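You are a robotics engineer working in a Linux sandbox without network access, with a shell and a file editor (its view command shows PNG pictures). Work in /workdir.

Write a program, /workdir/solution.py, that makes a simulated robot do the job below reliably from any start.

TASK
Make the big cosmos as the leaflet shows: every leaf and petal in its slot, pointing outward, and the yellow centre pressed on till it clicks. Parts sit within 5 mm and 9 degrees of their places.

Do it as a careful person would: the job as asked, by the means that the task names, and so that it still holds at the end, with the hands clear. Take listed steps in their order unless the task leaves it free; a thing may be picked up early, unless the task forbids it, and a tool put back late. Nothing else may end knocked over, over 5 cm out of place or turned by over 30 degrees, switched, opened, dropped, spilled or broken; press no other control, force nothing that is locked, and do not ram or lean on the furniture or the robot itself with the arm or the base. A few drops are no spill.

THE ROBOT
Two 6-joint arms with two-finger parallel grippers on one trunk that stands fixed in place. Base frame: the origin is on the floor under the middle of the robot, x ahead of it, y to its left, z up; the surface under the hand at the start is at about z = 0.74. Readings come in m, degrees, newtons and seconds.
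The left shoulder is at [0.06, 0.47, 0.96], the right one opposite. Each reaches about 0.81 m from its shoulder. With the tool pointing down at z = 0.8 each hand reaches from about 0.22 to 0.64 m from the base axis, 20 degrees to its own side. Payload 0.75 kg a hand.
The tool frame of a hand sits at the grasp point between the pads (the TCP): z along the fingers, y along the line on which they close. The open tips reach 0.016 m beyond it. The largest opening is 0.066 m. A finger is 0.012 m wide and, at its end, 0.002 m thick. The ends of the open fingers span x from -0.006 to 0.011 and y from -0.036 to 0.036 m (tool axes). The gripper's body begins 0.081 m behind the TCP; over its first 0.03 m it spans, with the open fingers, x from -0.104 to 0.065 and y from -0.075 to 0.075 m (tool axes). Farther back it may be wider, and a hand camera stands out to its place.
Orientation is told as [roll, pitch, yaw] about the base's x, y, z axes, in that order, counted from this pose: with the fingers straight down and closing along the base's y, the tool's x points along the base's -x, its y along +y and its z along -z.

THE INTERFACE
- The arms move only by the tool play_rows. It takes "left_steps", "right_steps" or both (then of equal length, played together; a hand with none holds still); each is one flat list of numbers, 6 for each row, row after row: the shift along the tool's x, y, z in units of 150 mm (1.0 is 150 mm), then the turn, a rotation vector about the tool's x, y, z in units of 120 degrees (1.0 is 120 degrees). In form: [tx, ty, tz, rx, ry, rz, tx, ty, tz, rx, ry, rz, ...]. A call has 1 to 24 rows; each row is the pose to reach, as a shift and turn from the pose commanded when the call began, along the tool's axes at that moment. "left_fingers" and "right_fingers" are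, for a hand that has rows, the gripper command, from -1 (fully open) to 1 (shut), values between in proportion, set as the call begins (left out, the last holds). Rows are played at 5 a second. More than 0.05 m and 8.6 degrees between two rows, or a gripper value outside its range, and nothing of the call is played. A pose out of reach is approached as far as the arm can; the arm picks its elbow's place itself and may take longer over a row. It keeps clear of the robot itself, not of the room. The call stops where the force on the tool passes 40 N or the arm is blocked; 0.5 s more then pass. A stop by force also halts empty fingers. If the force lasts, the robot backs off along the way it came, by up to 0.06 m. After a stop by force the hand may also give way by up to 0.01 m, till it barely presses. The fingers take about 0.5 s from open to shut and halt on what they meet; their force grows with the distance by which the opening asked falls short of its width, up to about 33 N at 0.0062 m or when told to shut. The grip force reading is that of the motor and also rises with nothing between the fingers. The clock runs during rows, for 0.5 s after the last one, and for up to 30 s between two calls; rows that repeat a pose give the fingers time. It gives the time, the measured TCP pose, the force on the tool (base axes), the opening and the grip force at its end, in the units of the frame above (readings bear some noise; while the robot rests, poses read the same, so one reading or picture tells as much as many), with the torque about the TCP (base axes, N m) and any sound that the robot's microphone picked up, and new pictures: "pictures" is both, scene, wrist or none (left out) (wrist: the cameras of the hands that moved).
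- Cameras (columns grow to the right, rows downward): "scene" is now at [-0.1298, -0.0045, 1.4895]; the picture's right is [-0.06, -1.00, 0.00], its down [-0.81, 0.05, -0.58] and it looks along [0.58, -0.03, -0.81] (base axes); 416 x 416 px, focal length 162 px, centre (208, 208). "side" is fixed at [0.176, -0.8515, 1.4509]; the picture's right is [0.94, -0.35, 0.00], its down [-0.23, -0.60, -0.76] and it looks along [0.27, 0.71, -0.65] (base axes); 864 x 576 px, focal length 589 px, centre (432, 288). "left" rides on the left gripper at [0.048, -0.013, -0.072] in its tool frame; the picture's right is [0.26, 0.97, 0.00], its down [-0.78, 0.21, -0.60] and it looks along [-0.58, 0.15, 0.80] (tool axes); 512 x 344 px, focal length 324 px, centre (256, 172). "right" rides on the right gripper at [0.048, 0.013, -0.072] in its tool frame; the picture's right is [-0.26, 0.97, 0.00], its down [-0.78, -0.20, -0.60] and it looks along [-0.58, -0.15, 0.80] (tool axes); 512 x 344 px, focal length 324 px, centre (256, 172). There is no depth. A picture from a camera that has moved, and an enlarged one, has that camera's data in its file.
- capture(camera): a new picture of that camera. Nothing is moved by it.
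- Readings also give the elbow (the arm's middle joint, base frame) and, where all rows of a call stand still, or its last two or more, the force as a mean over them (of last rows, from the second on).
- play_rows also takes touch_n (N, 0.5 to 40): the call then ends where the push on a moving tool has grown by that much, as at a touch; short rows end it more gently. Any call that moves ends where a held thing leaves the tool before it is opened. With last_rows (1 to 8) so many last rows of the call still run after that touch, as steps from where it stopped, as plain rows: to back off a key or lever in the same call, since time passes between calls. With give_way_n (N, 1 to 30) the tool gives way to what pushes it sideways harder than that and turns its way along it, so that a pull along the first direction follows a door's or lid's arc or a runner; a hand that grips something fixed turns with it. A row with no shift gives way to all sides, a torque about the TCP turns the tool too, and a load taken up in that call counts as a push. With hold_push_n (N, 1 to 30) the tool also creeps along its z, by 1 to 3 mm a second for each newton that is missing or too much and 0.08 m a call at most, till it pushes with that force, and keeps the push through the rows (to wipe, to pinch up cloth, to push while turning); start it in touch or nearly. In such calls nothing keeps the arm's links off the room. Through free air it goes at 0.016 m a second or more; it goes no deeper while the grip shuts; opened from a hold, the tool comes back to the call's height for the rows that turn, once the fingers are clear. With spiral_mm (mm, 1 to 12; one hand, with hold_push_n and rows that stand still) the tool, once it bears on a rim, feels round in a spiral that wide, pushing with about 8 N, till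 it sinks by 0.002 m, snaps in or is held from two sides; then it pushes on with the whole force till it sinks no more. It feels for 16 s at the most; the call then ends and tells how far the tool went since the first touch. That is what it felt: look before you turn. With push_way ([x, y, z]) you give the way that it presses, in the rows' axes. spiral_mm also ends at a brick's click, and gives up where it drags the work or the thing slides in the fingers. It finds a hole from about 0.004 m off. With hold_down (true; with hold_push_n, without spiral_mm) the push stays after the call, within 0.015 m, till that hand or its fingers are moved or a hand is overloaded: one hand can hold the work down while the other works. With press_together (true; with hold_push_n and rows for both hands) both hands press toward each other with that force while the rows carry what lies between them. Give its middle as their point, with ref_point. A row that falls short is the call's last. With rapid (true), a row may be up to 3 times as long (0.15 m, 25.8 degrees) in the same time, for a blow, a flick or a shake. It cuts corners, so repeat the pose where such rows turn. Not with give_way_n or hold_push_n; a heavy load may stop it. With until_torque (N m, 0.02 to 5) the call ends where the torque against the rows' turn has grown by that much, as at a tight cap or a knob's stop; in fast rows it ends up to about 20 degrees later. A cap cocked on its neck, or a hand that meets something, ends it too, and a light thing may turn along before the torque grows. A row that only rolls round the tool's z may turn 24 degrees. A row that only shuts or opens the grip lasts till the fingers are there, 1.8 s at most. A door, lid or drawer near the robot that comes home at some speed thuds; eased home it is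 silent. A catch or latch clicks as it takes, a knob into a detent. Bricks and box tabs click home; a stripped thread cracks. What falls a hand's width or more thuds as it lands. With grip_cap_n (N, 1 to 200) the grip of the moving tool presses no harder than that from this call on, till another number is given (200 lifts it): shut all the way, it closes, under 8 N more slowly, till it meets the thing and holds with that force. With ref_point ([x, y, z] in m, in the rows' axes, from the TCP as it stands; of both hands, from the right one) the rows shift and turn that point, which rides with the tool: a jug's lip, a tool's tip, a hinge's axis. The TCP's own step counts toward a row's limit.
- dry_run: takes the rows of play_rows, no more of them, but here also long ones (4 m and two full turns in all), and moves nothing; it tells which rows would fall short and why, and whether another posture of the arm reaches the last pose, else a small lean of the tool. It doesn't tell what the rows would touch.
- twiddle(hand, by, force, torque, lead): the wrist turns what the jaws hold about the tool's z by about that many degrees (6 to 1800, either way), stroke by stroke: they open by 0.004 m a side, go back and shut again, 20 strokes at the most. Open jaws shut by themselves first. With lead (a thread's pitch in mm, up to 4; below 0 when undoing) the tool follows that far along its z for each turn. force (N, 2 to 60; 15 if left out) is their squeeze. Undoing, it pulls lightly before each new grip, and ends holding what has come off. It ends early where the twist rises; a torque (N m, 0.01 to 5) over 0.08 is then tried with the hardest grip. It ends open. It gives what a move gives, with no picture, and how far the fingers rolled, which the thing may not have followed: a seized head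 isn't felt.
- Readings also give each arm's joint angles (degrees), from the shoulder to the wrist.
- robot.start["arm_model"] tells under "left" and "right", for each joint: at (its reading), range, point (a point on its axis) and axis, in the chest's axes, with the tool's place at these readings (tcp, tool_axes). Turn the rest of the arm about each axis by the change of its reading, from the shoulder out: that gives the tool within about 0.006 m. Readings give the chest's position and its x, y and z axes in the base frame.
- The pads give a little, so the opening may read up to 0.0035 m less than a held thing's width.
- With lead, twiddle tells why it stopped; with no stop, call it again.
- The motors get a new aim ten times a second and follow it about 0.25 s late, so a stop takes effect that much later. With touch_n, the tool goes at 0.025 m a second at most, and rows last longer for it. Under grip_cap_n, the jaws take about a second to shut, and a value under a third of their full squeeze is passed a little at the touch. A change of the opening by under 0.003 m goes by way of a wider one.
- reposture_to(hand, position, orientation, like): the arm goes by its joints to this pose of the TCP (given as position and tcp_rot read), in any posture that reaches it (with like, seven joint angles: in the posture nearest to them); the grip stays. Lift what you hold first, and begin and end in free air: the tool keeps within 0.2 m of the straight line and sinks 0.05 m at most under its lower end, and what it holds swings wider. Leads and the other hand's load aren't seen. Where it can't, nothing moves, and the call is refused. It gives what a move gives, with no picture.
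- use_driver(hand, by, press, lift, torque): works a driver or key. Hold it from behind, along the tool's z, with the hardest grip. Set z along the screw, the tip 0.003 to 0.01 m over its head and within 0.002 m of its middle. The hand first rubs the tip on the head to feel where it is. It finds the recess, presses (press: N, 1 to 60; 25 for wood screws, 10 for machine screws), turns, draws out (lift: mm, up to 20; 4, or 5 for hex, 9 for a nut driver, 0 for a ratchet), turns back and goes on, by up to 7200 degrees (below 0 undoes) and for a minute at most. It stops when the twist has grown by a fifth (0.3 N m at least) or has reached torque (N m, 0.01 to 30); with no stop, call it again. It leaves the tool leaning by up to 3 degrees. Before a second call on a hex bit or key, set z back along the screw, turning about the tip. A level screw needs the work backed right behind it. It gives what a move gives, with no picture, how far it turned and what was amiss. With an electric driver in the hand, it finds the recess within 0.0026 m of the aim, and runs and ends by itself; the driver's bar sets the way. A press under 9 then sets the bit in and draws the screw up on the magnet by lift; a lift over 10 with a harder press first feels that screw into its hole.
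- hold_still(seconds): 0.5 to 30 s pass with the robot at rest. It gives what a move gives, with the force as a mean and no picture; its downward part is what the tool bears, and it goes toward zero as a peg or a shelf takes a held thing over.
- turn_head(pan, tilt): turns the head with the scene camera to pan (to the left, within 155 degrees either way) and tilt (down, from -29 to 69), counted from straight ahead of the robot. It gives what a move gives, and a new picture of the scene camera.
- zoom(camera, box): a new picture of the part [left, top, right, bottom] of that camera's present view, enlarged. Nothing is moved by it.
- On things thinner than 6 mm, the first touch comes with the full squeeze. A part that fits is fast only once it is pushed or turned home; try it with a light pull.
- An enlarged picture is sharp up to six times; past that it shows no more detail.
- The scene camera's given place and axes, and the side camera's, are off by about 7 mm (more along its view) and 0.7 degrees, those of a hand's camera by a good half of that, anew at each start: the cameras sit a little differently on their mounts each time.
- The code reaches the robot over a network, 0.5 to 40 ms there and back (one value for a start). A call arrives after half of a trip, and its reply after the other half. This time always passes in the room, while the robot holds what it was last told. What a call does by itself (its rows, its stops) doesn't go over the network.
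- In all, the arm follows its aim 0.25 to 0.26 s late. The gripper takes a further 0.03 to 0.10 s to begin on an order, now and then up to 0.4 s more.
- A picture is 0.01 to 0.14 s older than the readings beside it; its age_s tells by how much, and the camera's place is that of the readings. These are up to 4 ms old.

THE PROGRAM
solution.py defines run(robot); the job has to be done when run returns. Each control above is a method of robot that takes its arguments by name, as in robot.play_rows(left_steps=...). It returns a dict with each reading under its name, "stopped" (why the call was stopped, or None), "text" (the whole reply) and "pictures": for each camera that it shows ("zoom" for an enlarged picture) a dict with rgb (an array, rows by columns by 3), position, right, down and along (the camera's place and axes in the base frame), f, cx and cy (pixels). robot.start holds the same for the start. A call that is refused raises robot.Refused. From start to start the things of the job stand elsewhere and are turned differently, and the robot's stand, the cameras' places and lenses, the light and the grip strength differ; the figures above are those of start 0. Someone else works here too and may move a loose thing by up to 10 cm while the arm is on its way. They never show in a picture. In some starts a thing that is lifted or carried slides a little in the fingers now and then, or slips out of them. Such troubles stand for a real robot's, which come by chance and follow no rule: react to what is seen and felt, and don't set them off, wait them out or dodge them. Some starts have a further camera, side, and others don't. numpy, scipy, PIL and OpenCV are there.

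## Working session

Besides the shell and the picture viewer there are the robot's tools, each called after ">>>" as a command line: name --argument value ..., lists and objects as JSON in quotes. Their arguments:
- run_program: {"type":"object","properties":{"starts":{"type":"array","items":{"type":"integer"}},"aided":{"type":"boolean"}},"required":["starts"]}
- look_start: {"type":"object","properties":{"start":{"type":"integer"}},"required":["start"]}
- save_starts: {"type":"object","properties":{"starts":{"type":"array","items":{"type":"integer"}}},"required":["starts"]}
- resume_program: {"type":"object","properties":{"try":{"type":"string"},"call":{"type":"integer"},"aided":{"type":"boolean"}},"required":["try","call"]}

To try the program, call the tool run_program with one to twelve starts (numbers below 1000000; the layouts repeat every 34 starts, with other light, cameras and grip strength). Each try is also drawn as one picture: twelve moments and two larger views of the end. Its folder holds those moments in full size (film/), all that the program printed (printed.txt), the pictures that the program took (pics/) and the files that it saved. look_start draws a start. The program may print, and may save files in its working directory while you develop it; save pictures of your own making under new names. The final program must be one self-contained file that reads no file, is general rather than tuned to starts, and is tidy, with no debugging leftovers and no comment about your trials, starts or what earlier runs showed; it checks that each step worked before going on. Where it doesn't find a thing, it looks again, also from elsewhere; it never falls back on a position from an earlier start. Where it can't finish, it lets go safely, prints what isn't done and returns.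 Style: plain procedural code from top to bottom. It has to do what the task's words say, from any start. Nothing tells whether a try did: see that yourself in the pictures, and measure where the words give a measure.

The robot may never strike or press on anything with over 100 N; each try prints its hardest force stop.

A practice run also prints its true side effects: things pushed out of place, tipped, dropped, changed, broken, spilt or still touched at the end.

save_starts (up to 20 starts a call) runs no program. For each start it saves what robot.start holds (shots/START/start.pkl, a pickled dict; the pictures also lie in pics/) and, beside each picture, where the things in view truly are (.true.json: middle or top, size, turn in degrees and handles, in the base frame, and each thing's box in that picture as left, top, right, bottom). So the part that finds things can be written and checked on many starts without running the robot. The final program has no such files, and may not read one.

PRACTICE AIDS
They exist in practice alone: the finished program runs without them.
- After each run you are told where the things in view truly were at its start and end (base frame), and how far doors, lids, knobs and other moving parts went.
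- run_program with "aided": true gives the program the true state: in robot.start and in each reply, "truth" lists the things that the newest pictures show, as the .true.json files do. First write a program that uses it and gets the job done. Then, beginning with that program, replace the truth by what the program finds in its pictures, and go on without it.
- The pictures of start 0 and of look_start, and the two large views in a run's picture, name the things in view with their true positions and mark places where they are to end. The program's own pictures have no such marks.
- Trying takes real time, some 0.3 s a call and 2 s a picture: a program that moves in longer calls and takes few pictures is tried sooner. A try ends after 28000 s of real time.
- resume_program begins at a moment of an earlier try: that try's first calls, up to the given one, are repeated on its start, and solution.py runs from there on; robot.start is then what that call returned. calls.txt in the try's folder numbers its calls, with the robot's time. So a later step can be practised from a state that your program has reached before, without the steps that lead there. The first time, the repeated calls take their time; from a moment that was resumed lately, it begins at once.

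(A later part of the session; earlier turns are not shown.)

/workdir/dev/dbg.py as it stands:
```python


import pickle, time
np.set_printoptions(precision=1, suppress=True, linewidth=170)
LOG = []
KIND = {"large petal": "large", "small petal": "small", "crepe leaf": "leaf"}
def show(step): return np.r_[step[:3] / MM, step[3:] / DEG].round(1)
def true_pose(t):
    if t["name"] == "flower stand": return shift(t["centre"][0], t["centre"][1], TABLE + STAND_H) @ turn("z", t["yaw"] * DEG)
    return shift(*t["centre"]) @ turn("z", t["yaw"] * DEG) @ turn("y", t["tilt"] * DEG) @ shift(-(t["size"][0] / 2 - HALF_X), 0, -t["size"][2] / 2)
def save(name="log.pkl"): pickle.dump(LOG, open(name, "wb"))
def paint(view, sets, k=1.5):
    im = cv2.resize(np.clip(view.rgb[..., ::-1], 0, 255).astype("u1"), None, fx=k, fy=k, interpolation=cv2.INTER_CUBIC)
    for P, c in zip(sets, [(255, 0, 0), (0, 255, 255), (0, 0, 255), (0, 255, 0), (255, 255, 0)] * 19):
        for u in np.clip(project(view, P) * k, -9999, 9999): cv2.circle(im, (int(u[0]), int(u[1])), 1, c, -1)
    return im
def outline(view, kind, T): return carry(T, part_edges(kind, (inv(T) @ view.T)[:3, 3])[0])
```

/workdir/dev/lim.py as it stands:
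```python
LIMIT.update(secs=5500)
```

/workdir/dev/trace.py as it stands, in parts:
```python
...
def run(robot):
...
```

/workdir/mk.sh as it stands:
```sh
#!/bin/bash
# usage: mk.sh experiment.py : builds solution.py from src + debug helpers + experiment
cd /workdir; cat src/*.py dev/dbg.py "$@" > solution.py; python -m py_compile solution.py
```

>>> run_program --starts '[32,33,44,46,48,68,70,71,73,75,76,77]'

```text
start 32: the program ran to its end; ended at 1496 s after 1001 calls; force stops 0; side effects: none; picture: runs/037_start32/film.png
truly, at the start (base frame, m): flower stand middle [0.54, 0.132, 0.816], turned -99.0 degrees; large petal middle [0.399, 0.6, 0.743], turned -30.0 degrees; large petal middle [0.361, 0.488, 0.752], turned 18.0 degrees; large petal middle [0.398, 0.212, 0.742], turned -79.0 degrees; large petal middle [0.403, 0.328, 0.767], turned -1.0 degrees; large petal middle [0.571, 0.567, 0.767], turned -2.0 degrees; large petal middle [0.568, 0.497, 0.767], turned -2.0 degrees; large petal middle [0.565, 0.427, 0.767], turned -2.0 degrees; large petal middle [0.647, 0.298, 0.742], turned 59.0 degrees; small petal middle [0.528, -0.019, 0.742], turned 123.0 degrees; small petal middle [0.371, 0.11, 0.742], turned 88.0 degrees; small petal middle [0.484, -0.328, 0.742], turned -46.0 degrees; small petal middle [0.407, -0.33, 0.742], turned 19.0 degrees; small petal middle [0.344, -0.137, 0.752], turned -70.0 degrees; crepe leaf middle [0.488, -0.143, 0.75], turned -13.0 degrees; crepe leaf middle [0.586, -0.216, 0.742], turned -140.0 degrees
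truly, at the end (base frame, m): flower stand middle [0.487, 0.212, 0.816], turned 36.0 degrees; large petal middle [0.435, 0.283, 0.872], turned 126.0 degrees; large petal middle [0.399, 0.226, 0.872], turned 171.0 degrees; large petal middle [0.559, 0.263, 0.872], turned 36.0 degrees; large petal middle [0.538, 0.14, 0.872], turned -54.0 degrees; large petal middle [0.574, 0.197, 0.872], turned -9.0 degrees; large petal middle [0.415, 0.16, 0.872], turned -144.0 degrees; large petal middle [0.472, 0.124, 0.872], turned -99.0 degrees; large petal middle [0.501, 0.299, 0.872], turned 81.0 degrees; small petal middle [0.457, 0.253, 0.877], turned 126.0 degrees; small petal middle [0.517, 0.252, 0.877], turned 54.0 degrees; small petal middle [0.438, 0.196, 0.877], turned -162.0 degrees; small petal middle [0.535, 0.195, 0.877], turned -18.0 degrees; small petal middle [0.487, 0.161, 0.877], turned -90.0 degrees; crepe leaf middle [0.587, 0.24, 0.781], turned 16.0 degrees; crepe leaf middle [0.428, 0.126, 0.781], turned -124.0 degrees
the fingers missed the large part
the fingers missed the large part

start 33: the program ran to its end; ended at 1235 s after 834 calls; force stops 0; side effects: none; picture: runs/037_start33/film.png
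truly, at the start (base frame, m): flower stand middle [0.489, 0.108, 0.816], turned -39.0 degrees; large petal middle [0.354, 0.49, 0.767], turned 0.0 degrees; large petal middle [0.354, 0.42, 0.767], turned 0.0 degrees; large petal middle [0.354, 0.35, 0.767], turned 0.0 degrees; large petal middle [0.297, 0.238, 0.745], turned 119.0 degrees; large petal middle [0.484, 0.49, 0.767], turned 0.0 degrees; large petal middle [0.609, 0.326, 0.742], turned -81.0 degrees; large petal middle [0.484, 0.35, 0.767], turned 0.0 degrees; large petal middle [0.484, 0.28, 0.767], turned 0.0 degrees; small petal middle [0.287, 0.067, 0.742], turned -180.0 degrees; small petal middle [0.288, -0.163, 0.745], turned 57.0 degrees; small petal middle [0.504, -0.081, 0.742], turned -57.0 degrees; small petal middle [0.537, -0.38, 0.742], turned -29.0 degrees; small petal middle [0.371, -0.353, 0.742], turned 164.0 degrees; crepe leaf middle [0.427, -0.222, 0.751], turned 13.0 degrees; crepe leaf middle [0.594, -0.201, 0.742], turned 34.0 degrees
truly, at the end (base frame, m): flower stand middle [0.362, 0.091, 0.816], turned -171.0 degrees; large petal middle [0.413, 0.163, 0.872], turned 54.0 degrees; large petal middle [0.29, 0.143, 0.872], turned 144.0 degrees; large petal middle [0.274, 0.077, 0.872], turned -171.0 degrees; large petal middle [0.347, 0.178, 0.872], turned 99.0 degrees; large petal middle [0.433, 0.039, 0.872], turned -36.0 degrees; large petal middle [0.31, 0.019, 0.872], turned -126.0 degrees; large petal middle [0.449, 0.105, 0.872], turned 9.0 degrees; large petal middle [0.376, 0.003, 0.872], turned -81.0 degrees; small petal middle [0.412, 0.082, 0.878], turned -9.0 degrees; small petal middle [0.369, 0.041, 0.877], turned -81.0 degrees; small petal middle [0.384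, 0.136, 0.877], turned 63.0 degrees; small petal middle [0.325, 0.126, 0.877], turned 135.0 degrees; small petal middle [0.316, 0.068, 0.877], turned -153.0 degrees; crepe leaf middle [0.452, 0.142, 0.781], turned 29.0 degrees; crepe leaf middle [0.259, 0.11, 0.781], turned 169.0 degrees
something is in the right hand's way

start 44: the program ran to its end; ended at 1538 s after 965 calls; force stops 0; side effects: none; picture: runs/037_start44/film.png
truly, at the start (base frame, m): flower stand middle [0.457, -0.105, 0.816], turned -87.0 degrees; large petal middle [0.347, 0.253, 0.767], turned -1.0 degrees; large petal middle [0.345, 0.183, 0.767], turned -1.0 degrees; large petal middle [0.325, 0.079, 0.752], turned -136.0 degrees; large petal middle [0.304, -0.123, 0.742], turned -123.0 degrees; large petal middle [0.601, 0.193, 0.742], turned -72.0 degrees; large petal middle [0.466, 0.252, 0.752], turned -159.0 degrees; large petal middle [0.484, 0.15, 0.767], turned 0.0 degrees; large petal middle [0.484, 0.08, 0.767], turned 0.0 degrees; small petal middle [0.587, -0.413, 0.742], turned -123.0 degrees; small petal middle [0.361, -0.236, 0.747], turned 131.0 degrees; small petal middle [0.364, -0.54, 0.742], turned -3.0 degrees; small petal middle [0.327, -0.334, 0.752], turned 16.0 degrees; small petal middle [0.355, -0.394, 0.752], turned -176.0 degrees; crepe leaf middle [0.466, -0.317, 0.746], turned 146.0 degrees; crepe leaf middle [0.609, -0.13, 0.742], turned -13.0 degrees
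truly, at the end (base frame, m): flower stand middle [0.419, -0.038, 0.816], turned -111.0 degrees; large petal middle [0.382, 0.043, 0.872], turned 114.0 degrees; large petal middle [0.502, -0.069, 0.872], turned -21.0 degrees; large petal middle [0.336, -0.007, 0.872], turned 159.0 degrees; large petal middle [0.456, -0.118, 0.872], turned -66.0 degrees; large petal middle [0.45, 0.045, 0.872], turned 69.0 degrees; large petal middle [0.339, -0.074, 0.872], turned -156.0 degrees; large petal middle [0.5, -0.002, 0.872], turned 24.0 degrees; large petal middle [0.388, -0.12, 0.872], turned -111.0 degrees; small petal middle [0.391, 0.005, 0.877], turned 123.0 degrees; small petal middle [0.467, -0.055, 0.877], turned -21.0 degrees; small petal middle [0.37, -0.052, 0.878], turned -165.0 degrees; small petal middle [0.451, 0.002, 0.877], turned 51.0 degrees; small petal middle [0.417, -0.088, 0.877], turned -93.0 degrees; crepe leaf middle [0.351, -0.117, 0.781], turned -131.0 degrees; crepe leaf middle [0.42, 0.066, 0.781], turned 89.0 degrees
the stand is not where it was seen
the stand is not where it was seen
something is in the right hand's way
the large part is jammed in its rack
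the large part is not in the hand as it should be

start 46: the program ran to its end; ended at 1277 s after 898 calls; force stops 0; side effects: none; picture: runs/037_start46/film.png
truly, at the start (base frame, m): flower stand middle [0.485, -0.011, 0.816], turned -174.0 degrees; large petal middle [0.354, 0.39, 0.767], turned 0.0 degrees; large petal middle [0.354, 0.32, 0.767], turned 0.0 degrees; large petal middle [0.354, 0.25, 0.767], turned 0.0 degrees; large petal middle [0.312, 0.144, 0.744], turned -22.0 degrees; large petal middle [0.57, 0.442, 0.742], turned -88.0 degrees; large petal middle [0.484, 0.32, 0.767], turned 0.0 degrees; large petal middle [0.484, 0.25, 0.767], turned 0.0 degrees; large petal middle [0.548, 0.163, 0.742], turned 7.0 degrees; small petal middle [0.32, -0.006, 0.742], turned 70.0 degrees; small petal middle [0.65, -0.044, 0.742], turned -2.0 degrees; small petal middle [0.363, -0.481, 0.742], turned 105.0 degrees; small petal middle [0.322, -0.121, 0.745], turned -141.0 degrees; small petal middle [0.556, -0.282, 0.742], turned -141.0 degrees; crepe leaf middle [0.451, -0.238, 0.77], turned 5.0 degrees; crepe leaf middle [0.457, -0.308, 0.77], turned 5.0 degrees
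truly, at the end (base frame, m): flower stand middle [0.387, -0.03, 0.816], turned 118.0 degrees; large petal middle [0.465, 0.012, 0.872], turned 28.0 degrees; large petal middle [0.412, 0.055, 0.872], turned 73.0 degrees; large petal middle [0.471, -0.056, 0.872], turned -17.0 degrees; large petal middle [0.361, -0.114, 0.872], turned -107.0 degrees; large petal middle [0.302, -0.004, 0.872], turned 163.0 degrees; large petal middle [0.309, -0.071, 0.872], turned -152.0 degrees; large petal middle [0.428, -0.108, 0.872], turned -62.0 degrees; large petal middle [0.345, 0.048, 0.872], turned 118.0 degrees; small petal middle [0.396, -0.08, 0.877], turned -80.0 degrees; small petal middle [0.409, 0.016, 0.877], turned 64.0 degrees; small petal middle [0.437, -0.036, 0.877], turned -8.0 degrees; small petal middle [0.342, -0.054, 0.877], turned -152.0 degrees; small petal middle [0.35, 0.006, 0.877], turned 136.0 degrees; crepe leaf middle [0.372, 0.073, 0.781], turned 98.0 degrees; crepe leaf middle [0.464, -0.1, 0.781], turned -42.0 degrees

start 48: the program ran to its end; ended at 1323 s after 881 calls; force stops 0; side effects: none; picture: runs/037_start48/film.png
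truly, at the start (base frame, m): flower stand middle [0.506, -0.035, 0.816], turned -6.0 degrees; large petal middle [0.294, 0.381, 0.743], turned 76.0 degrees; large petal middle [0.355, 0.272, 0.767], turned -1.0 degrees; large petal middle [0.354, 0.202, 0.767], turned -1.0 degrees; large petal middle [0.353, 0.132, 0.767], turned -1.0 degrees; large petal middle [0.562, 0.343, 0.767], turned -15.0 degrees; large petal middle [0.544, 0.275, 0.767], turned -15.0 degrees; large petal middle [0.311, 0.027, 0.742], turned -93.0 degrees; large petal middle [0.508, 0.14, 0.767], turned -15.0 degrees; small petal middle [0.457, -0.165, 0.742], turned 130.0 degrees; small petal middle [0.35, -0.246, 0.772], turned 3.0 degrees; small petal middle [0.353, -0.296, 0.772], turned 3.0 degrees; small petal middle [0.568, -0.46, 0.742], turned -168.0 degrees; small petal middle [0.69, -0.25, 0.742], turned 19.0 degrees; crepe leaf middle [0.348, -0.097, 0.742], turned -84.0 degrees; crepe leaf middle [0.333, -0.49, 0.742], turned 147.0 degrees
truly, at the end (base frame, m): flower stand middle [0.418, -0.092, 0.816], turned -177.0 degrees; large petal middle [0.484, -0.15, 0.872], turned -42.0 degrees; large petal middle [0.423, -0.18, 0.872], turned -87.0 degrees; large petal middle [0.36, -0.158, 0.872], turned -132.0 degrees; large petal middle [0.507, -0.087, 0.872], turned 3.0 degrees; large petal middle [0.352, -0.033, 0.872], turned 138.0 degrees; large petal middle [0.33, -0.097, 0.872], turned -177.0 degrees; large petal middle [0.477, -0.026, 0.872], turned 48.0 degrees; large petal middle [0.413, -0.003, 0.872], turned 93.0 degrees; small petal middle [0.446, -0.049, 0.877], turned 57.0 degrees; small petal middle [0.371, -0.11, 0.877], turned -159.0 degrees; small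 petal middle [0.386, -0.052, 0.877], turned 129.0 degrees; small petal middle [0.467, -0.105, 0.877], turned -15.0 degrees; small petal middle [0.421, -0.142, 0.877], turned -87.0 degrees; crepe leaf middle [0.514, -0.051, 0.781], turned 23.0 degrees; crepe leaf middle [0.318, -0.062, 0.781], turned 163.0 degrees

start 68: the program ran to its end; ended at 1308 s after 831 calls; force stops 0; side effects: none; picture: runs/037_start68/film.png
truly, at the start (base frame, m): flower stand middle [0.524, 0.013, 0.816], turned -68.0 degrees; large petal middle [0.315, 0.1, 0.742], turned 3.0 degrees; large petal middle [0.337, 0.349, 0.749], turned -4.0 degrees; large petal middle [0.355, 0.258, 0.767], turned -4.0 degrees; large petal middle [0.35, 0.188, 0.767], turned -4.0 degrees; large petal middle [0.544, 0.373, 0.767], turned -11.0 degrees; large petal middle [0.531, 0.305, 0.767], turned -11.0 degrees; large petal middle [0.519, 0.236, 0.767], turned -11.0 degrees; large petal middle [0.506, 0.167, 0.767], turned -11.0 degrees; small petal middle [0.364, -0.033, 0.742], turned -122.0 degrees; small petal middle [0.606, -0.144, 0.742], turned -1.0 degrees; small petal middle [0.317, -0.189, 0.752], turned -5.0 degrees; small petal middle [0.34, -0.291, 0.772], turned 0.0 degrees; small petal middle [0.445, -0.173, 0.742], turned 81.0 degrees; crepe leaf middle [0.453, -0.274, 0.77], turned -1.0 degrees; crepe leaf middle [0.375, -0.478, 0.742], turned -61.0 degrees
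truly, at the end (base frame, m): flower stand middle [0.416, -0.015, 0.816], turned -86.0 degrees; large petal middle [0.41, 0.073, 0.872], turned 94.0 degrees; large petal middle [0.359, -0.082, 0.872], turned -131.0 degrees; large petal middle [0.483, -0.074, 0.872], turned -41.0 degrees; large petal middle [0.474, 0.052, 0.872], turned 49.0 degrees; large petal middle [0.328, -0.022, 0.872], turned -176.0 degrees; large petal middle [0.422, -0.104, 0.872], turned -86.0 degrees; large petal middle [0.35, 0.043, 0.872], turned 139.0 degrees; large petal middle [0.505, -0.009, 0.872], turned 4.0 degrees; small petal middle [0.377, -0.048, 0.877], turned -140.0 degrees; small petal middle [0.467, -0.012, 0.877], turned 4.0 degrees; small petal middle [0.435, -0.062, 0.877], turned -68.0 degrees; small petal middle [0.429, 0.034, 0.877], turned 76.0 degrees; small petal middle [0.373, 0.012, 0.877], turned 148.0 degrees; crepe leaf middle [0.388, -0.115, 0.781], turned -106.0 degrees; crepe leaf middle [0.374, 0.08, 0.781], turned 114.0 degrees
the stand is not where it was seen

start 70: the program ran to its end; ended at 1456 s after 932 calls; force stops 0; side effects: none; picture: runs/037_start70/film.png
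truly, at the start (base frame, m): flower stand middle [0.55, 0.044, 0.816], turned -150.0 degrees; large petal middle [0.354, 0.487, 0.752], turned -51.0 degrees; large petal middle [0.393, 0.356, 0.767], turned -2.0 degrees; large petal middle [0.39, 0.286, 0.767], turned -2.0 degrees; large petal middle [0.388, 0.216, 0.767], turned -2.0 degrees; large petal middle [0.492, 0.448, 0.742], turned 166.0 degrees; large petal middle [0.624, 0.376, 0.767], turned 0.0 degrees; large petal middle [0.624, 0.306, 0.767], turned 0.0 degrees; large petal middle [0.625, 0.236, 0.767], turned 0.0 degrees; small petal middle [0.348, 0.048, 0.742], turned -50.0 degrees; small petal middle [0.353, -0.179, 0.752], turned -48.0 degrees; small petal middle [0.486, -0.124, 0.742], turned -47.0 degrees; small petal middle [0.596, -0.386, 0.742], turned -5.0 degrees; small petal middle [0.395, -0.365, 0.752], turned 114.0 degrees; crepe leaf middle [0.526, -0.282, 0.752], turned 149.0 degrees; crepe leaf middle [0.631, -0.111, 0.742], turned 36.0 degrees
truly, at the end (base frame, m): flower stand middle [0.46, 0.131, 0.816], turned 80.0 degrees; large petal middle [0.389, 0.08, 0.872], turned -145.0 degrees; large petal middle [0.446, 0.044, 0.872], turned -100.0 degrees; large petal middle [0.512, 0.059, 0.872], turned -55.0 degrees; large petal middle [0.533, 0.182, 0.872], turned 35.0 degrees; large petal middle [0.373, 0.146, 0.872], turned 170.0 degrees; large petal middle [0.548, 0.117, 0.872], turned -10.0 degrees; large petal middle [0.476, 0.218, 0.872], turned 80.0 degrees; large petal middle [0.409, 0.203, 0.872], turned 125.0 degrees; small petal middle [0.437, 0.086, 0.877], turned -118.0 degrees; small petal middle [0.506, 0.154, 0.877], turned 26.0 degrees; small petal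 middle [0.496, 0.095, 0.877], turned -46.0 degrees; small petal middle [0.453, 0.181, 0.877], turned 98.0 degrees; small petal middle [0.41, 0.139, 0.877], turned 170.0 degrees; crepe leaf middle [0.512, 0.222, 0.781], turned 60.0 degrees; crepe leaf middle [0.479, 0.029, 0.781], turned -80.0 degrees

start 71: the program ran to its end; ended at 1137 s after 752 calls; force stops 0; side effects: none; picture: runs/037_start71/film.png
truly, at the start (base frame, m): flower stand middle [0.484, 0.022, 0.816], turned -89.0 degrees; large petal middle [0.336, 0.47, 0.742], turned 37.0 degrees; large petal middle [0.343, 0.31, 0.767], turned 3.0 degrees; large petal middle [0.347, 0.24, 0.767], turned 3.0 degrees; large petal middle [0.339, -0.019, 0.742], turned -113.0 degrees; large petal middle [0.597, 0.363, 0.742], turned 3.0 degrees; large petal middle [0.484, 0.32, 0.767], turned 0.0 degrees; large petal middle [0.484, 0.25, 0.767], turned 0.0 degrees; large petal middle [0.485, 0.157, 0.752], turned 172.0 degrees; small petal middle [0.298, -0.137, 0.752], turned -73.0 degrees; small petal middle [0.45, -0.11, 0.742], turned 13.0 degrees; small petal middle [0.619, -0.112, 0.742], turned -15.0 degrees; small petal middle [0.591, -0.208, 0.742], turned -55.0 degrees; small petal middle [0.554, -0.283, 0.742], turned 121.0 degrees; crepe leaf middle [0.451, -0.241, 0.77], turned -11.0 degrees; crepe leaf middle [0.563, -0.44, 0.742], turned -78.0 degrees
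truly, at the end (base frame, m): flower stand middle [0.333, 0.016, 0.816], turned -87.0 degrees; large petal middle [0.399, -0.043, 0.872], turned -42.0 degrees; large petal middle [0.422, 0.02, 0.872], turned 3.0 degrees; large petal middle [0.393, 0.082, 0.872], turned 48.0 degrees; large petal middle [0.274, -0.05, 0.872], turned -132.0 degrees; large petal middle [0.268, 0.075, 0.872], turned 138.0 degrees; large petal middle [0.329, 0.104, 0.872], turned 93.0 degrees; large petal middle [0.245, 0.011, 0.872], turned -177.0 degrees; large petal middle [0.338, -0.072, 0.872], turned -87.0 degrees; small petal middle [0.291, 0.044, 0.877], turned 147.0 degrees; small petal middle [0.347, 0.065, 0.877], turned 75.0 degrees; small petal middle [0.352, -0.031, 0.877], turned -69.0 degrees; small petal middle [0.294, -0.016, 0.877], turned -141.0 degrees; small petal middle [0.384, 0.018, 0.877], turned 3.0 degrees; crepe leaf middle [0.303, -0.084, 0.781], turned -107.0 degrees; crepe leaf middle [0.293, 0.112, 0.781], turned 113.0 degrees
something is in the left hand's way

start 73: the program ran to its end; ended at 1599 s after 1034 calls; force stops 0; side effects: none; picture: runs/037_start73/film.png
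truly, at the start (base frame, m): flower stand middle [0.575, 0.113, 0.816], turned -24.0 degrees; large petal middle [0.377, 0.581, 0.752], turned -111.0 degrees; large petal middle [0.399, 0.45, 0.767], turned 1.0 degrees; large petal middle [0.347, 0.347, 0.752], turned 1.0 degrees; large petal middle [0.379, 0.239, 0.752], turned 106.0 degrees; large petal middle [0.663, 0.532, 0.742], turned 131.0 degrees; large petal middle [0.534, 0.47, 0.767], turned 0.0 degrees; large petal middle [0.534, 0.4, 0.767], turned 0.0 degrees; large petal middle [0.598, 0.284, 0.742], turned 2.0 degrees; small petal middle [0.35, 0.034, 0.745], turned 31.0 degrees; small petal middle [0.405, 0.133, 0.742], turned 1.0 degrees; small petal middle [0.392, -0.1, 0.772], turned 0.0 degrees; small petal middle [0.343, -0.289, 0.742], turned 176.0 degrees; small petal middle [0.69, -0.093, 0.742], turned -14.0 degrees; crepe leaf middle [0.46, -0.036, 0.742], turned -175.0 degrees; crepe leaf middle [0.514, -0.185, 0.77], turned 0.0 degrees
truly, at the end (base frame, m): flower stand middle [0.499, 0.184, 0.816], turned 172.0 degrees; large petal middle [0.552, 0.113, 0.872], turned -53.0 degrees; large petal middle [0.511, 0.271, 0.872], turned 82.0 degrees; large petal middle [0.586, 0.171, 0.872], turned -8.0 degrees; large petal middle [0.428, 0.131, 0.872], turned -143.0 degrees; large petal middle [0.569, 0.237, 0.872], turned 37.0 degrees; large petal middle [0.411, 0.197, 0.872], turned 172.0 degrees; large petal middle [0.446, 0.254, 0.872], turned 127.0 degrees; large petal middle [0.486, 0.096, 0.872], turned -98.0 degrees; small petal middle [0.492, 0.133, 0.877], turned -98.0 degrees; small petal middle [0.534, 0.22, 0.877], turned 46.0 degrees; small petal middle [0.475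, 0.228, 0.877], turned 118.0 degrees; small petal middle [0.544, 0.161, 0.877], turned -26.0 degrees; small petal middle [0.449, 0.175, 0.877], turned -170.0 degrees; crepe leaf middle [0.407, 0.233, 0.781], turned 152.0 degrees; crepe leaf middle [0.601, 0.205, 0.781], turned 12.0 degrees
the small part is not in the hand as it should be
something is in the left hand's way

start 75: the program ran to its end; ended at 1775 s after 1124 calls; force stops 0; side effects: none; picture: runs/037_start75/film.png
truly, at the start (base frame, m): flower stand middle [0.569, -0.1, 0.816], turned 3.0 degrees; large petal middle [0.354, 0.43, 0.745], turned -155.0 degrees; large petal middle [0.404, 0.32, 0.767], turned 0.0 degrees; large petal middle [0.404, 0.25, 0.767], turned 0.0 degrees; large petal middle [0.404, 0.18, 0.767], turned 0.0 degrees; large petal middle [0.61, 0.45, 0.742], turned 77.0 degrees; large petal middle [0.534, 0.32, 0.767], turned 0.0 degrees; large petal middle [0.435, 0.07, 0.742], turned -77.0 degrees; large petal middle [0.552, 0.186, 0.752], turned 157.0 degrees; small petal middle [0.306, -0.337, 0.742], turned 100.0 degrees; small petal middle [0.343, -0.242, 0.752], turned -13.0 degrees; small petal middle [0.407, -0.078, 0.742], turned 176.0 degrees; small petal middle [0.392, -0.3, 0.772], turned 0.0 degrees; small petal middle [0.365, -0.467, 0.742], turned -149.0 degrees; crepe leaf middle [0.625, -0.257, 0.742], turned 110.0 degrees; crepe leaf middle [0.471, -0.377, 0.752], turned 89.0 degrees
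truly, at the end (base frame, m): flower stand middle [0.613, -0.431, 0.816], turned 139.0 degrees; large petal middle [0.547, -0.373, 0.872], turned 139.0 degrees; large petal middle [0.68, -0.489, 0.872], turned -41.0 degrees; large petal middle [0.525, -0.437, 0.872], turned -176.0 degrees; large petal middle [0.607, -0.343, 0.872], turned 94.0 degrees; large petal middle [0.701, -0.425, 0.872], turned 4.0 degrees; large petal middle [0.619, -0.52, 0.872], turned -86.0 degrees; large petal middle [0.555, -0.498, 0.872], turned -131.0 degrees; large petal middle [0.671, -0.365, 0.872], turned 49.0 degrees; small petal middle [0.567, -0.412, 0.877], turned 157.0 degrees; small petal middle [0.617, -0.381, 0.877], turned 85.0 degrees; small petal middle [0.58, -0.469, 0.877], turned -131.0 degrees; small petal middle [0.663, -0.42, 0.877], turned 13.0 degrees; small petal middle [0.64, -0.475, 0.877], turned -59.0 degrees; crepe leaf middle [0.563, -0.34, 0.781], turned 119.0 degrees; crepe leaf middle [0.711, -0.468, 0.781], turned -21.0 degrees
the right arm was stopped: stopped in row 9 (right hand): the held thing left the tool; the commanded pose is now the measured one
something is in the left hand's way

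start 76: the program ran to its end; ended at 1582 s after 963 calls; force stops 0; side effects: none; picture: runs/037_start76/film.png
truly, at the start (base frame, m): flower stand middle [0.552, -0.008, 0.816], turned -176.0 degrees; large petal middle [0.389, 0.368, 0.767], turned 5.0 degrees; large petal middle [0.395, 0.298, 0.767], turned 5.0 degrees; large petal middle [0.402, 0.228, 0.767], turned 5.0 degrees; large petal middle [0.364, 0.107, 0.752], turned 113.0 degrees; large petal middle [0.555, 0.356, 0.767], turned 5.0 degrees; large petal middle [0.561, 0.286, 0.767], turned 5.0 degrees; large petal middle [0.568, 0.217, 0.767], turned 5.0 degrees; large petal middle [0.574, 0.147, 0.767], turned 5.0 degrees; small petal middle [0.412, -0.266, 0.752], turned 106.0 degrees; small petal middle [0.316, -0.378, 0.742], turned -77.0 degrees; small petal middle [0.413, -0.053, 0.742], turned -61.0 degrees; small petal middle [0.392, -0.35, 0.772], turned 0.0 degrees; small petal middle [0.41, -0.513, 0.742], turned 170.0 degrees; crepe leaf middle [0.679, -0.286, 0.742], turned 64.0 degrees; crepe leaf middle [0.561, -0.14, 0.742], turned 159.0 degrees
truly, at the end (base frame, m): flower stand middle [0.504, -0.176, 0.816], turned 171.0 degrees; large petal middle [0.575, -0.124, 0.872], turned 36.0 degrees; large petal middle [0.417, -0.162, 0.872], turned 171.0 degrees; large petal middle [0.556, -0.247, 0.872], turned -54.0 degrees; large petal middle [0.433, -0.228, 0.872], turned -144.0 degrees; large petal middle [0.591, -0.189, 0.872], turned -9.0 degrees; large petal middle [0.49, -0.263, 0.872], turned -99.0 degrees; large petal middle [0.452, -0.105, 0.872], turned 126.0 degrees; large petal middle [0.517, -0.089, 0.872], turned 81.0 degrees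; small petal middle [0.539, -0.14, 0.877], turned 45.0 degrees; small petal middle [0.481, -0.131, 0.877], turned 117.0 degrees; small petal middle [0.496, -0.226, 0.877], turned -99.0 degrees; small petal middle [0.454, -0.184, 0.877], turned -171.0 degrees; small petal middle [0.549, -0.199, 0.877], turned -27.0 degrees; crepe leaf middle [0.606, -0.156, 0.781], turned 11.0 degrees; crepe leaf middle [0.413, -0.126, 0.781], turned 151.0 degrees
the stand is not where it was seen
something is in the right hand's way

start 77: the program ran to its end; ended at 1509 s after 965 calls; force stops 0; side effects: none; picture: runs/037_start77/film.png
truly, at the start (base frame, m): flower stand middle [0.463, 0.0, 0.816], turned -90.0 degrees; large petal middle [0.335, 0.398, 0.767], turned 1.0 degrees; large petal middle [0.321, 0.073, 0.742], turned -73.0 degrees; large petal middle [0.338, 0.258, 0.767], turned 1.0 degrees; large petal middle [0.339, 0.188, 0.767], turned 1.0 degrees; large petal middle [0.539, 0.455, 0.742], turned -104.0 degrees; large petal middle [0.548, 0.285, 0.742], turned -101.0 degrees; large petal middle [0.456, 0.145, 0.745], turned -171.0 degrees; large petal middle [0.303, -0.057, 0.742], turned -57.0 degrees; small petal middle [0.627, -0.072, 0.742], turned 89.0 degrees; small petal middle [0.489, -0.468, 0.742], turned -151.0 degrees; small petal middle [0.339, -0.272, 0.772], turned -13.0 degrees; small petal middle [0.357, -0.178, 0.752], turned 162.0 degrees; small petal middle [0.317, -0.369, 0.772], turned -13.0 degrees; crepe leaf middle [0.565, -0.237, 0.742], turned -120.0 degrees; crepe leaf middle [0.33, -0.459, 0.742], turned 7.0 degrees
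truly, at the end (base frame, m): flower stand middle [0.437, 0.048, 0.816], turned -102.0 degrees; large petal middle [0.51, 0.096, 0.872], turned 33.0 degrees; large petal middle [0.362, 0.0, 0.872], turned -147.0 degrees; large petal middle [0.523, 0.03, 0.872], turned -12.0 degrees; large petal middle [0.35, 0.066, 0.872], turned 168.0 degrees; large petal middle [0.455, 0.134, 0.872], turned 78.0 degrees; large petal middle [0.418, -0.039, 0.872], turned -102.0 degrees; large petal middle [0.485, -0.026, 0.872], turned -57.0 degrees; large petal middle [0.388, 0.122, 0.872], turned 123.0 degrees; small petal middle [0.462, 0.091, 0.877], turned 60.0 degrees; small petal middle [0.442, -0.003, 0.877], turned -84.0 degrees; small petal middle [0.39, 0.027, 0.877], turned -156.0 degrees; small petal middle [0.402, 0.085, 0.877], turned 132.0 degrees; small petal middle [0.486, 0.037, 0.877], turned -12.0 degrees; crepe leaf middle [0.382, -0.041, 0.781], turned -122.0 degrees; crepe leaf middle [0.422, 0.151, 0.781], turned 98.0 degrees
something is in the left hand's way
```

```bash
cd /workdir; cat tools/ends.py; python tools/ends.py 037; cat src/*.py | cmp - solution.py && echo same; grep -c -i "snap" runs/037_*/calls.txt; ls runs/037_start75; cat runs/037_*/printed.txt | sort | uniq -c | sort -rn | cut -c1-150
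```

```text
import sys,glob,cv2,numpy as np,pickle
exec(open('/workdir/dev/off.py').read())
ims=[]
for d in sorted(glob.glob(f'/workdir/runs/{sys.argv[1]}*')):
    L=load(d+'/log.pkl'); e=[x for x in L if x['tag']=='survey'][-1]
    im=cv2.imdecode(e['jpg'],1); j=pickle.loads(e['job']); v=Record(T=e['T'],f=e['f'],centre=e['centre'])
    c=project(v,j['stand'][None,:3,3])[0].astype(int); r=130
    im=cv2.copyMakeBorder(im,r,r,r,r,0)[c[1]:c[1]+2*r,c[0]:c[0]+2*r].copy(); im=cv2.resize(im,(330,330))
    cv2.putText(im,d.split('start')[-1],(3,18),0,.6,(0,0,255),2); ims.append(im)
while len(ims)%4: ims.append(0*ims[0])
cv2.imwrite('/workdir/tmp/a.png',np.vstack([np.hstack(ims[k:k+4]) for k in range(0,len(ims),4)]))
same
runs/037_start32/calls.txt:0
runs/037_start33/calls.txt:0
runs/037_start44/calls.txt:0
runs/037_start46/calls.txt:0
runs/037_start48/calls.txt:0
runs/037_start68/calls.txt:0
runs/037_start70/calls.txt:0
runs/037_start71/calls.txt:0
runs/037_start73/calls.txt:0
runs/037_start75/calls.txt:0
runs/037_start76/calls.txt:0
runs/037_start77/calls.txt:0
calls.txt
film
film.png
pics
printed.txt
solution.py
      4 the stand is not where it was seen
      4 something is in the left hand's way
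      3 something is in the right hand's way
      2 the fingers missed the large part
      1 the small part is not in the hand as it should be
      1 the right arm was stopped: stopped in row 9 (right hand): the held thing left the tool; the commanded pose is now the measured one
      1 the large part is not in the hand as it should be
      1 the large part is jammed in its rackTraceback (most recent call last):
  File "/workdir/tools/ends.py", line 5, in <module>
    L=load(d+'/log.pkl'); e=[x for x in L if x['tag']=='survey'][-1]
  File "<string>", line 5, in load
FileNotFoundError: [Errno 2] No such file or directory: '/workdir/runs/037_start32/log.pkl'
```

View /workdir/tmp/a.png

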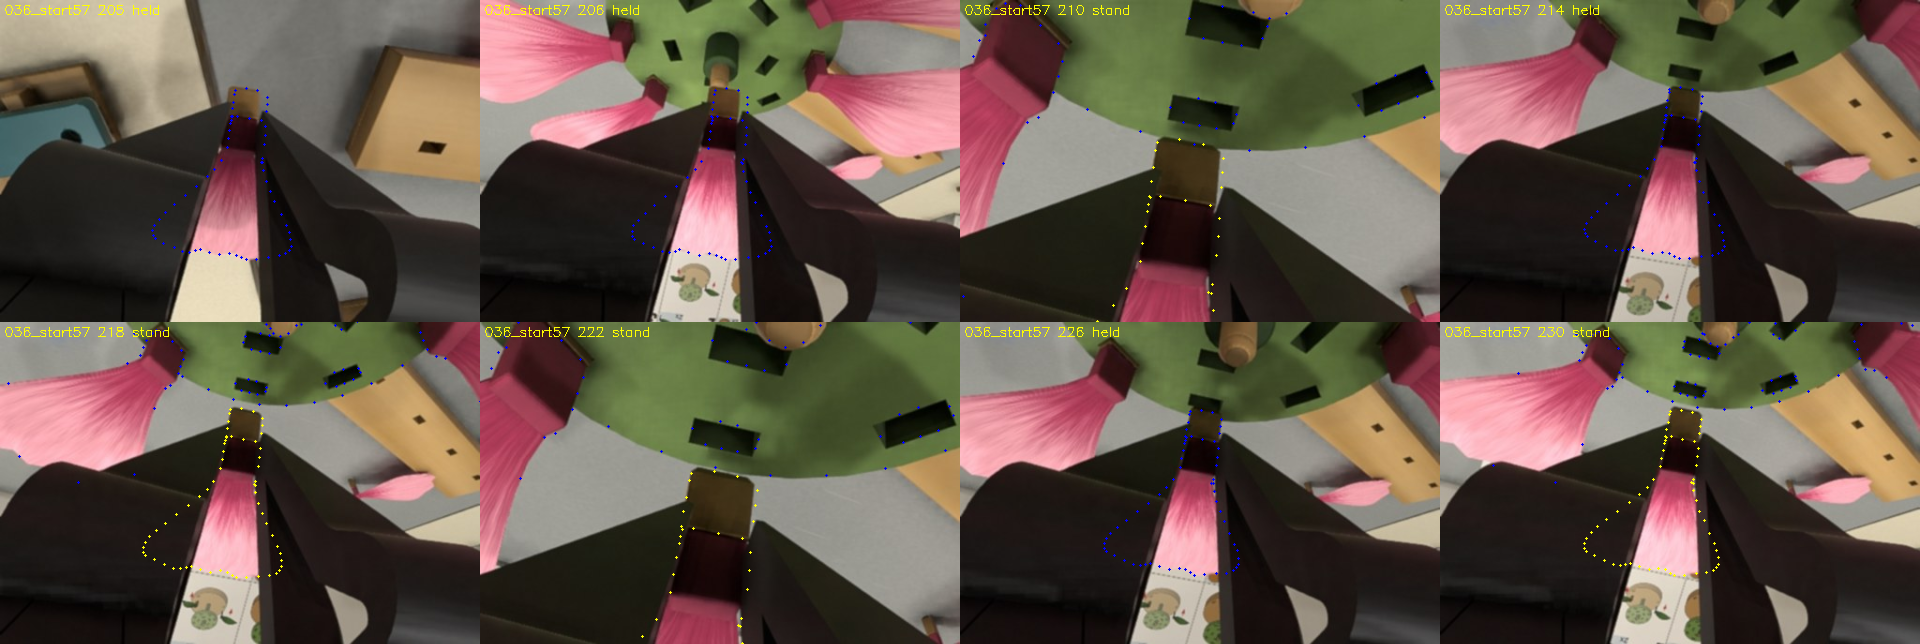

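```bash
cd /workdir; ls runs/037_start75/pics | tail -10; ls runs/037_start75/film; tail -8 runs/037_start75/calls.txt | cut -c1-200; cat runs/037_start75/pics/$(ls runs/037_start75/pics | grep json | tail -1) | head -c 600
```

```text
983_right.json
983_right.png
989_right.json
989_right.png
992_right.json
992_right.png
996_right.json
996_right.png
997_zoom.json
997_zoom.png
00_0s.png
01_62s.png
02_105s.png
03_183s.png
04_272s.png
05_418s.png
06_581s.png
07_842s.png
08_985s.png
09_1237s.png
10_1449s.png
11_1775s.png
1117 1769.6 s play_rows
1118 1770.7 s play_rows
1119 1771.7 s play_rows
1120 1775.1 s play_rows
1121 1775.1 s zoom
1122 1775.2 s zoom
1123 1775.2 s zoom
1124 1775.3 s zoom
{"position": [0.6228, -0.3984, 0.9616], "right": [0.9193, -0.3912, 0.0432], "down": [-0.2778, -0.5673, 0.7752], "along": [-0.2788, -0.7247, -0.6302], "f": 629.0, "cx": 224.1, "cy": 311.0, "age_s": 0.042}
```

```bash
cd /workdir; cat > tools/ends2.py <<'EOF'
import sys,glob,cv2,numpy as np,json,os
ims=[]
for d in sorted(glob.glob(f'/workdir/runs/{sys.argv[1]}*'),key=lambda d:int(d.split('start')[-1])):
    fs=sorted(glob.glob(d+'/pics/*_zoom.png'),key=lambda f:int(os.path.basename(f).split('_')[0]))[-4:]
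    im=np.hstack([cv2.imread(f) for f in fs]); f=im.astype('f4')+6
    y=((f[...,2]/f[...,1]>1.1)&(f[...,1]/f[...,0]>2.7)).astype('f4'); p=((f[...,2]/f[...,1]>1.25)&(f[...,0]/f[...,1]>.9)).astype('f4')
    sc=cv2.blur(y,(21,21))*cv2.blur(p,(161,161)); c=np.unravel_index(sc.argmax(),sc.shape); r=140
    im=cv2.copyMakeBorder(im,r,r,r,r,0)[c[0]+10:c[0]+2*r+10,c[1]:c[1]+2*r].copy(); im=cv2.resize(im,(330,330))
    cv2.putText(im,d.split('start')[-1],(3,18),0,.6,(0,0,255),2); ims.append(im)
while len(ims)%4: ims.append(0*ims[0])
cv2.imwrite('/workdir/tmp/a.png',np.vstack([np.hstack(ims[k:k+4]) for k in range(0,len(ims),4)]))
EOF
python tools/ends2.py 037
```

```text
(no output)
```

View /workdir/tmp/a.png

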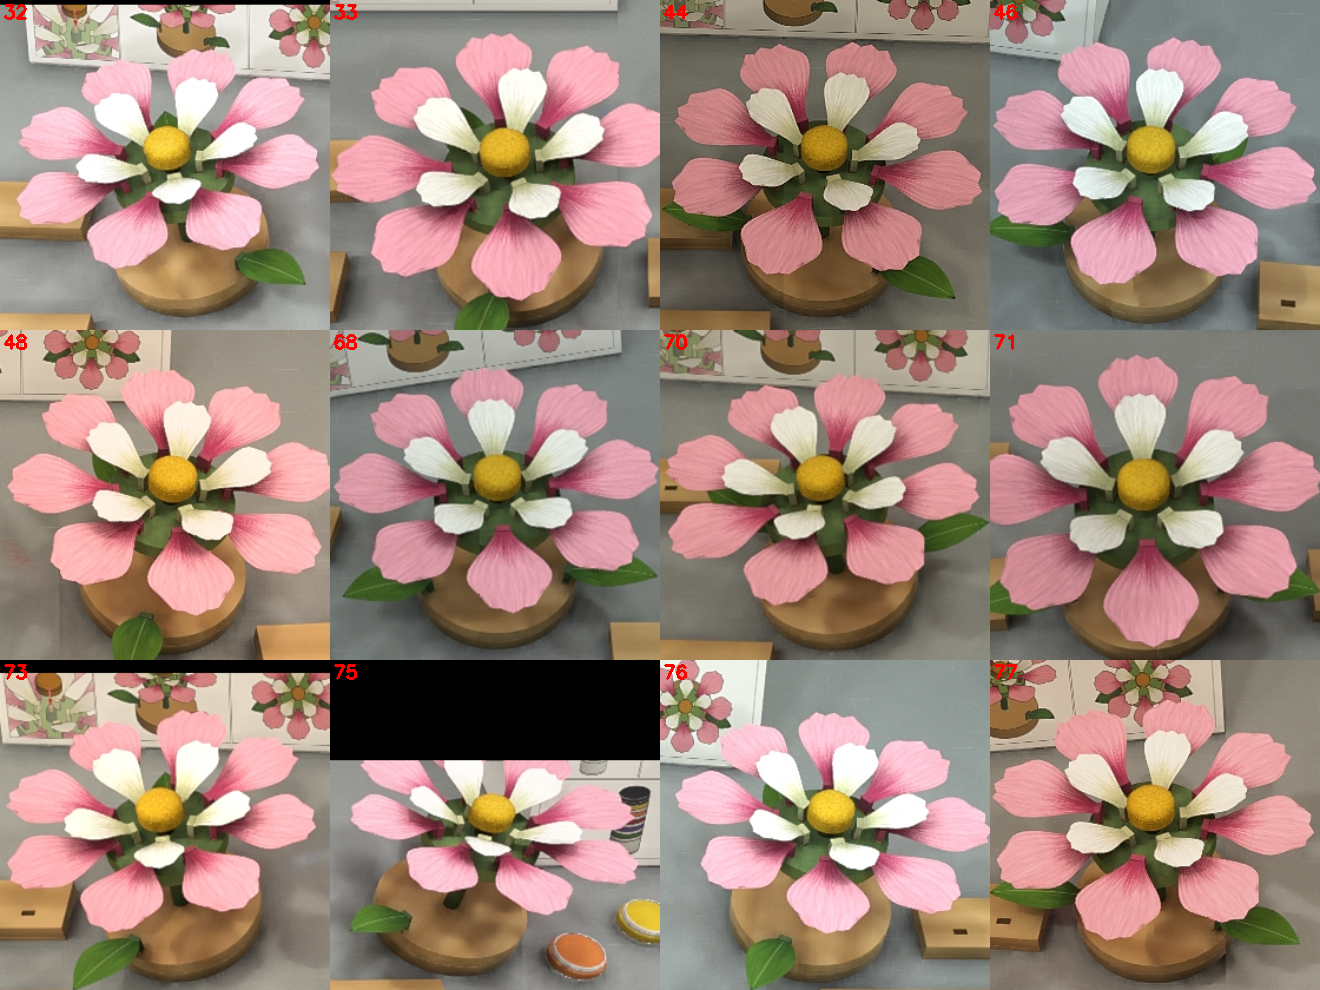

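View /workdir/runs/037_start75/film.png

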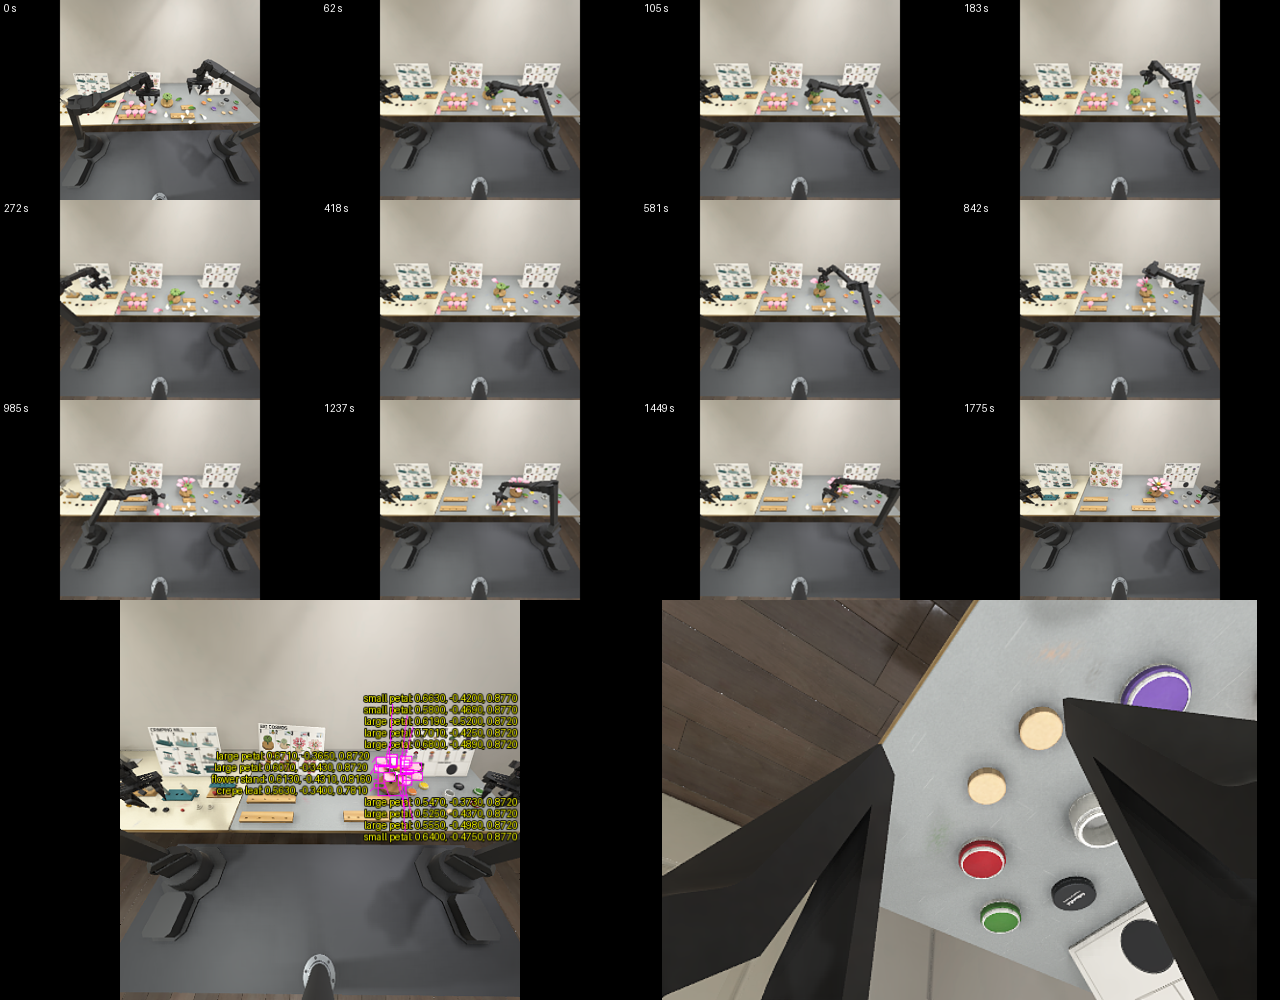

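```bash
cd /workdir; cp solution.py final_037.py
./mk.sh dev/trace.py dev/lim.py
```

```text
(no output)
```

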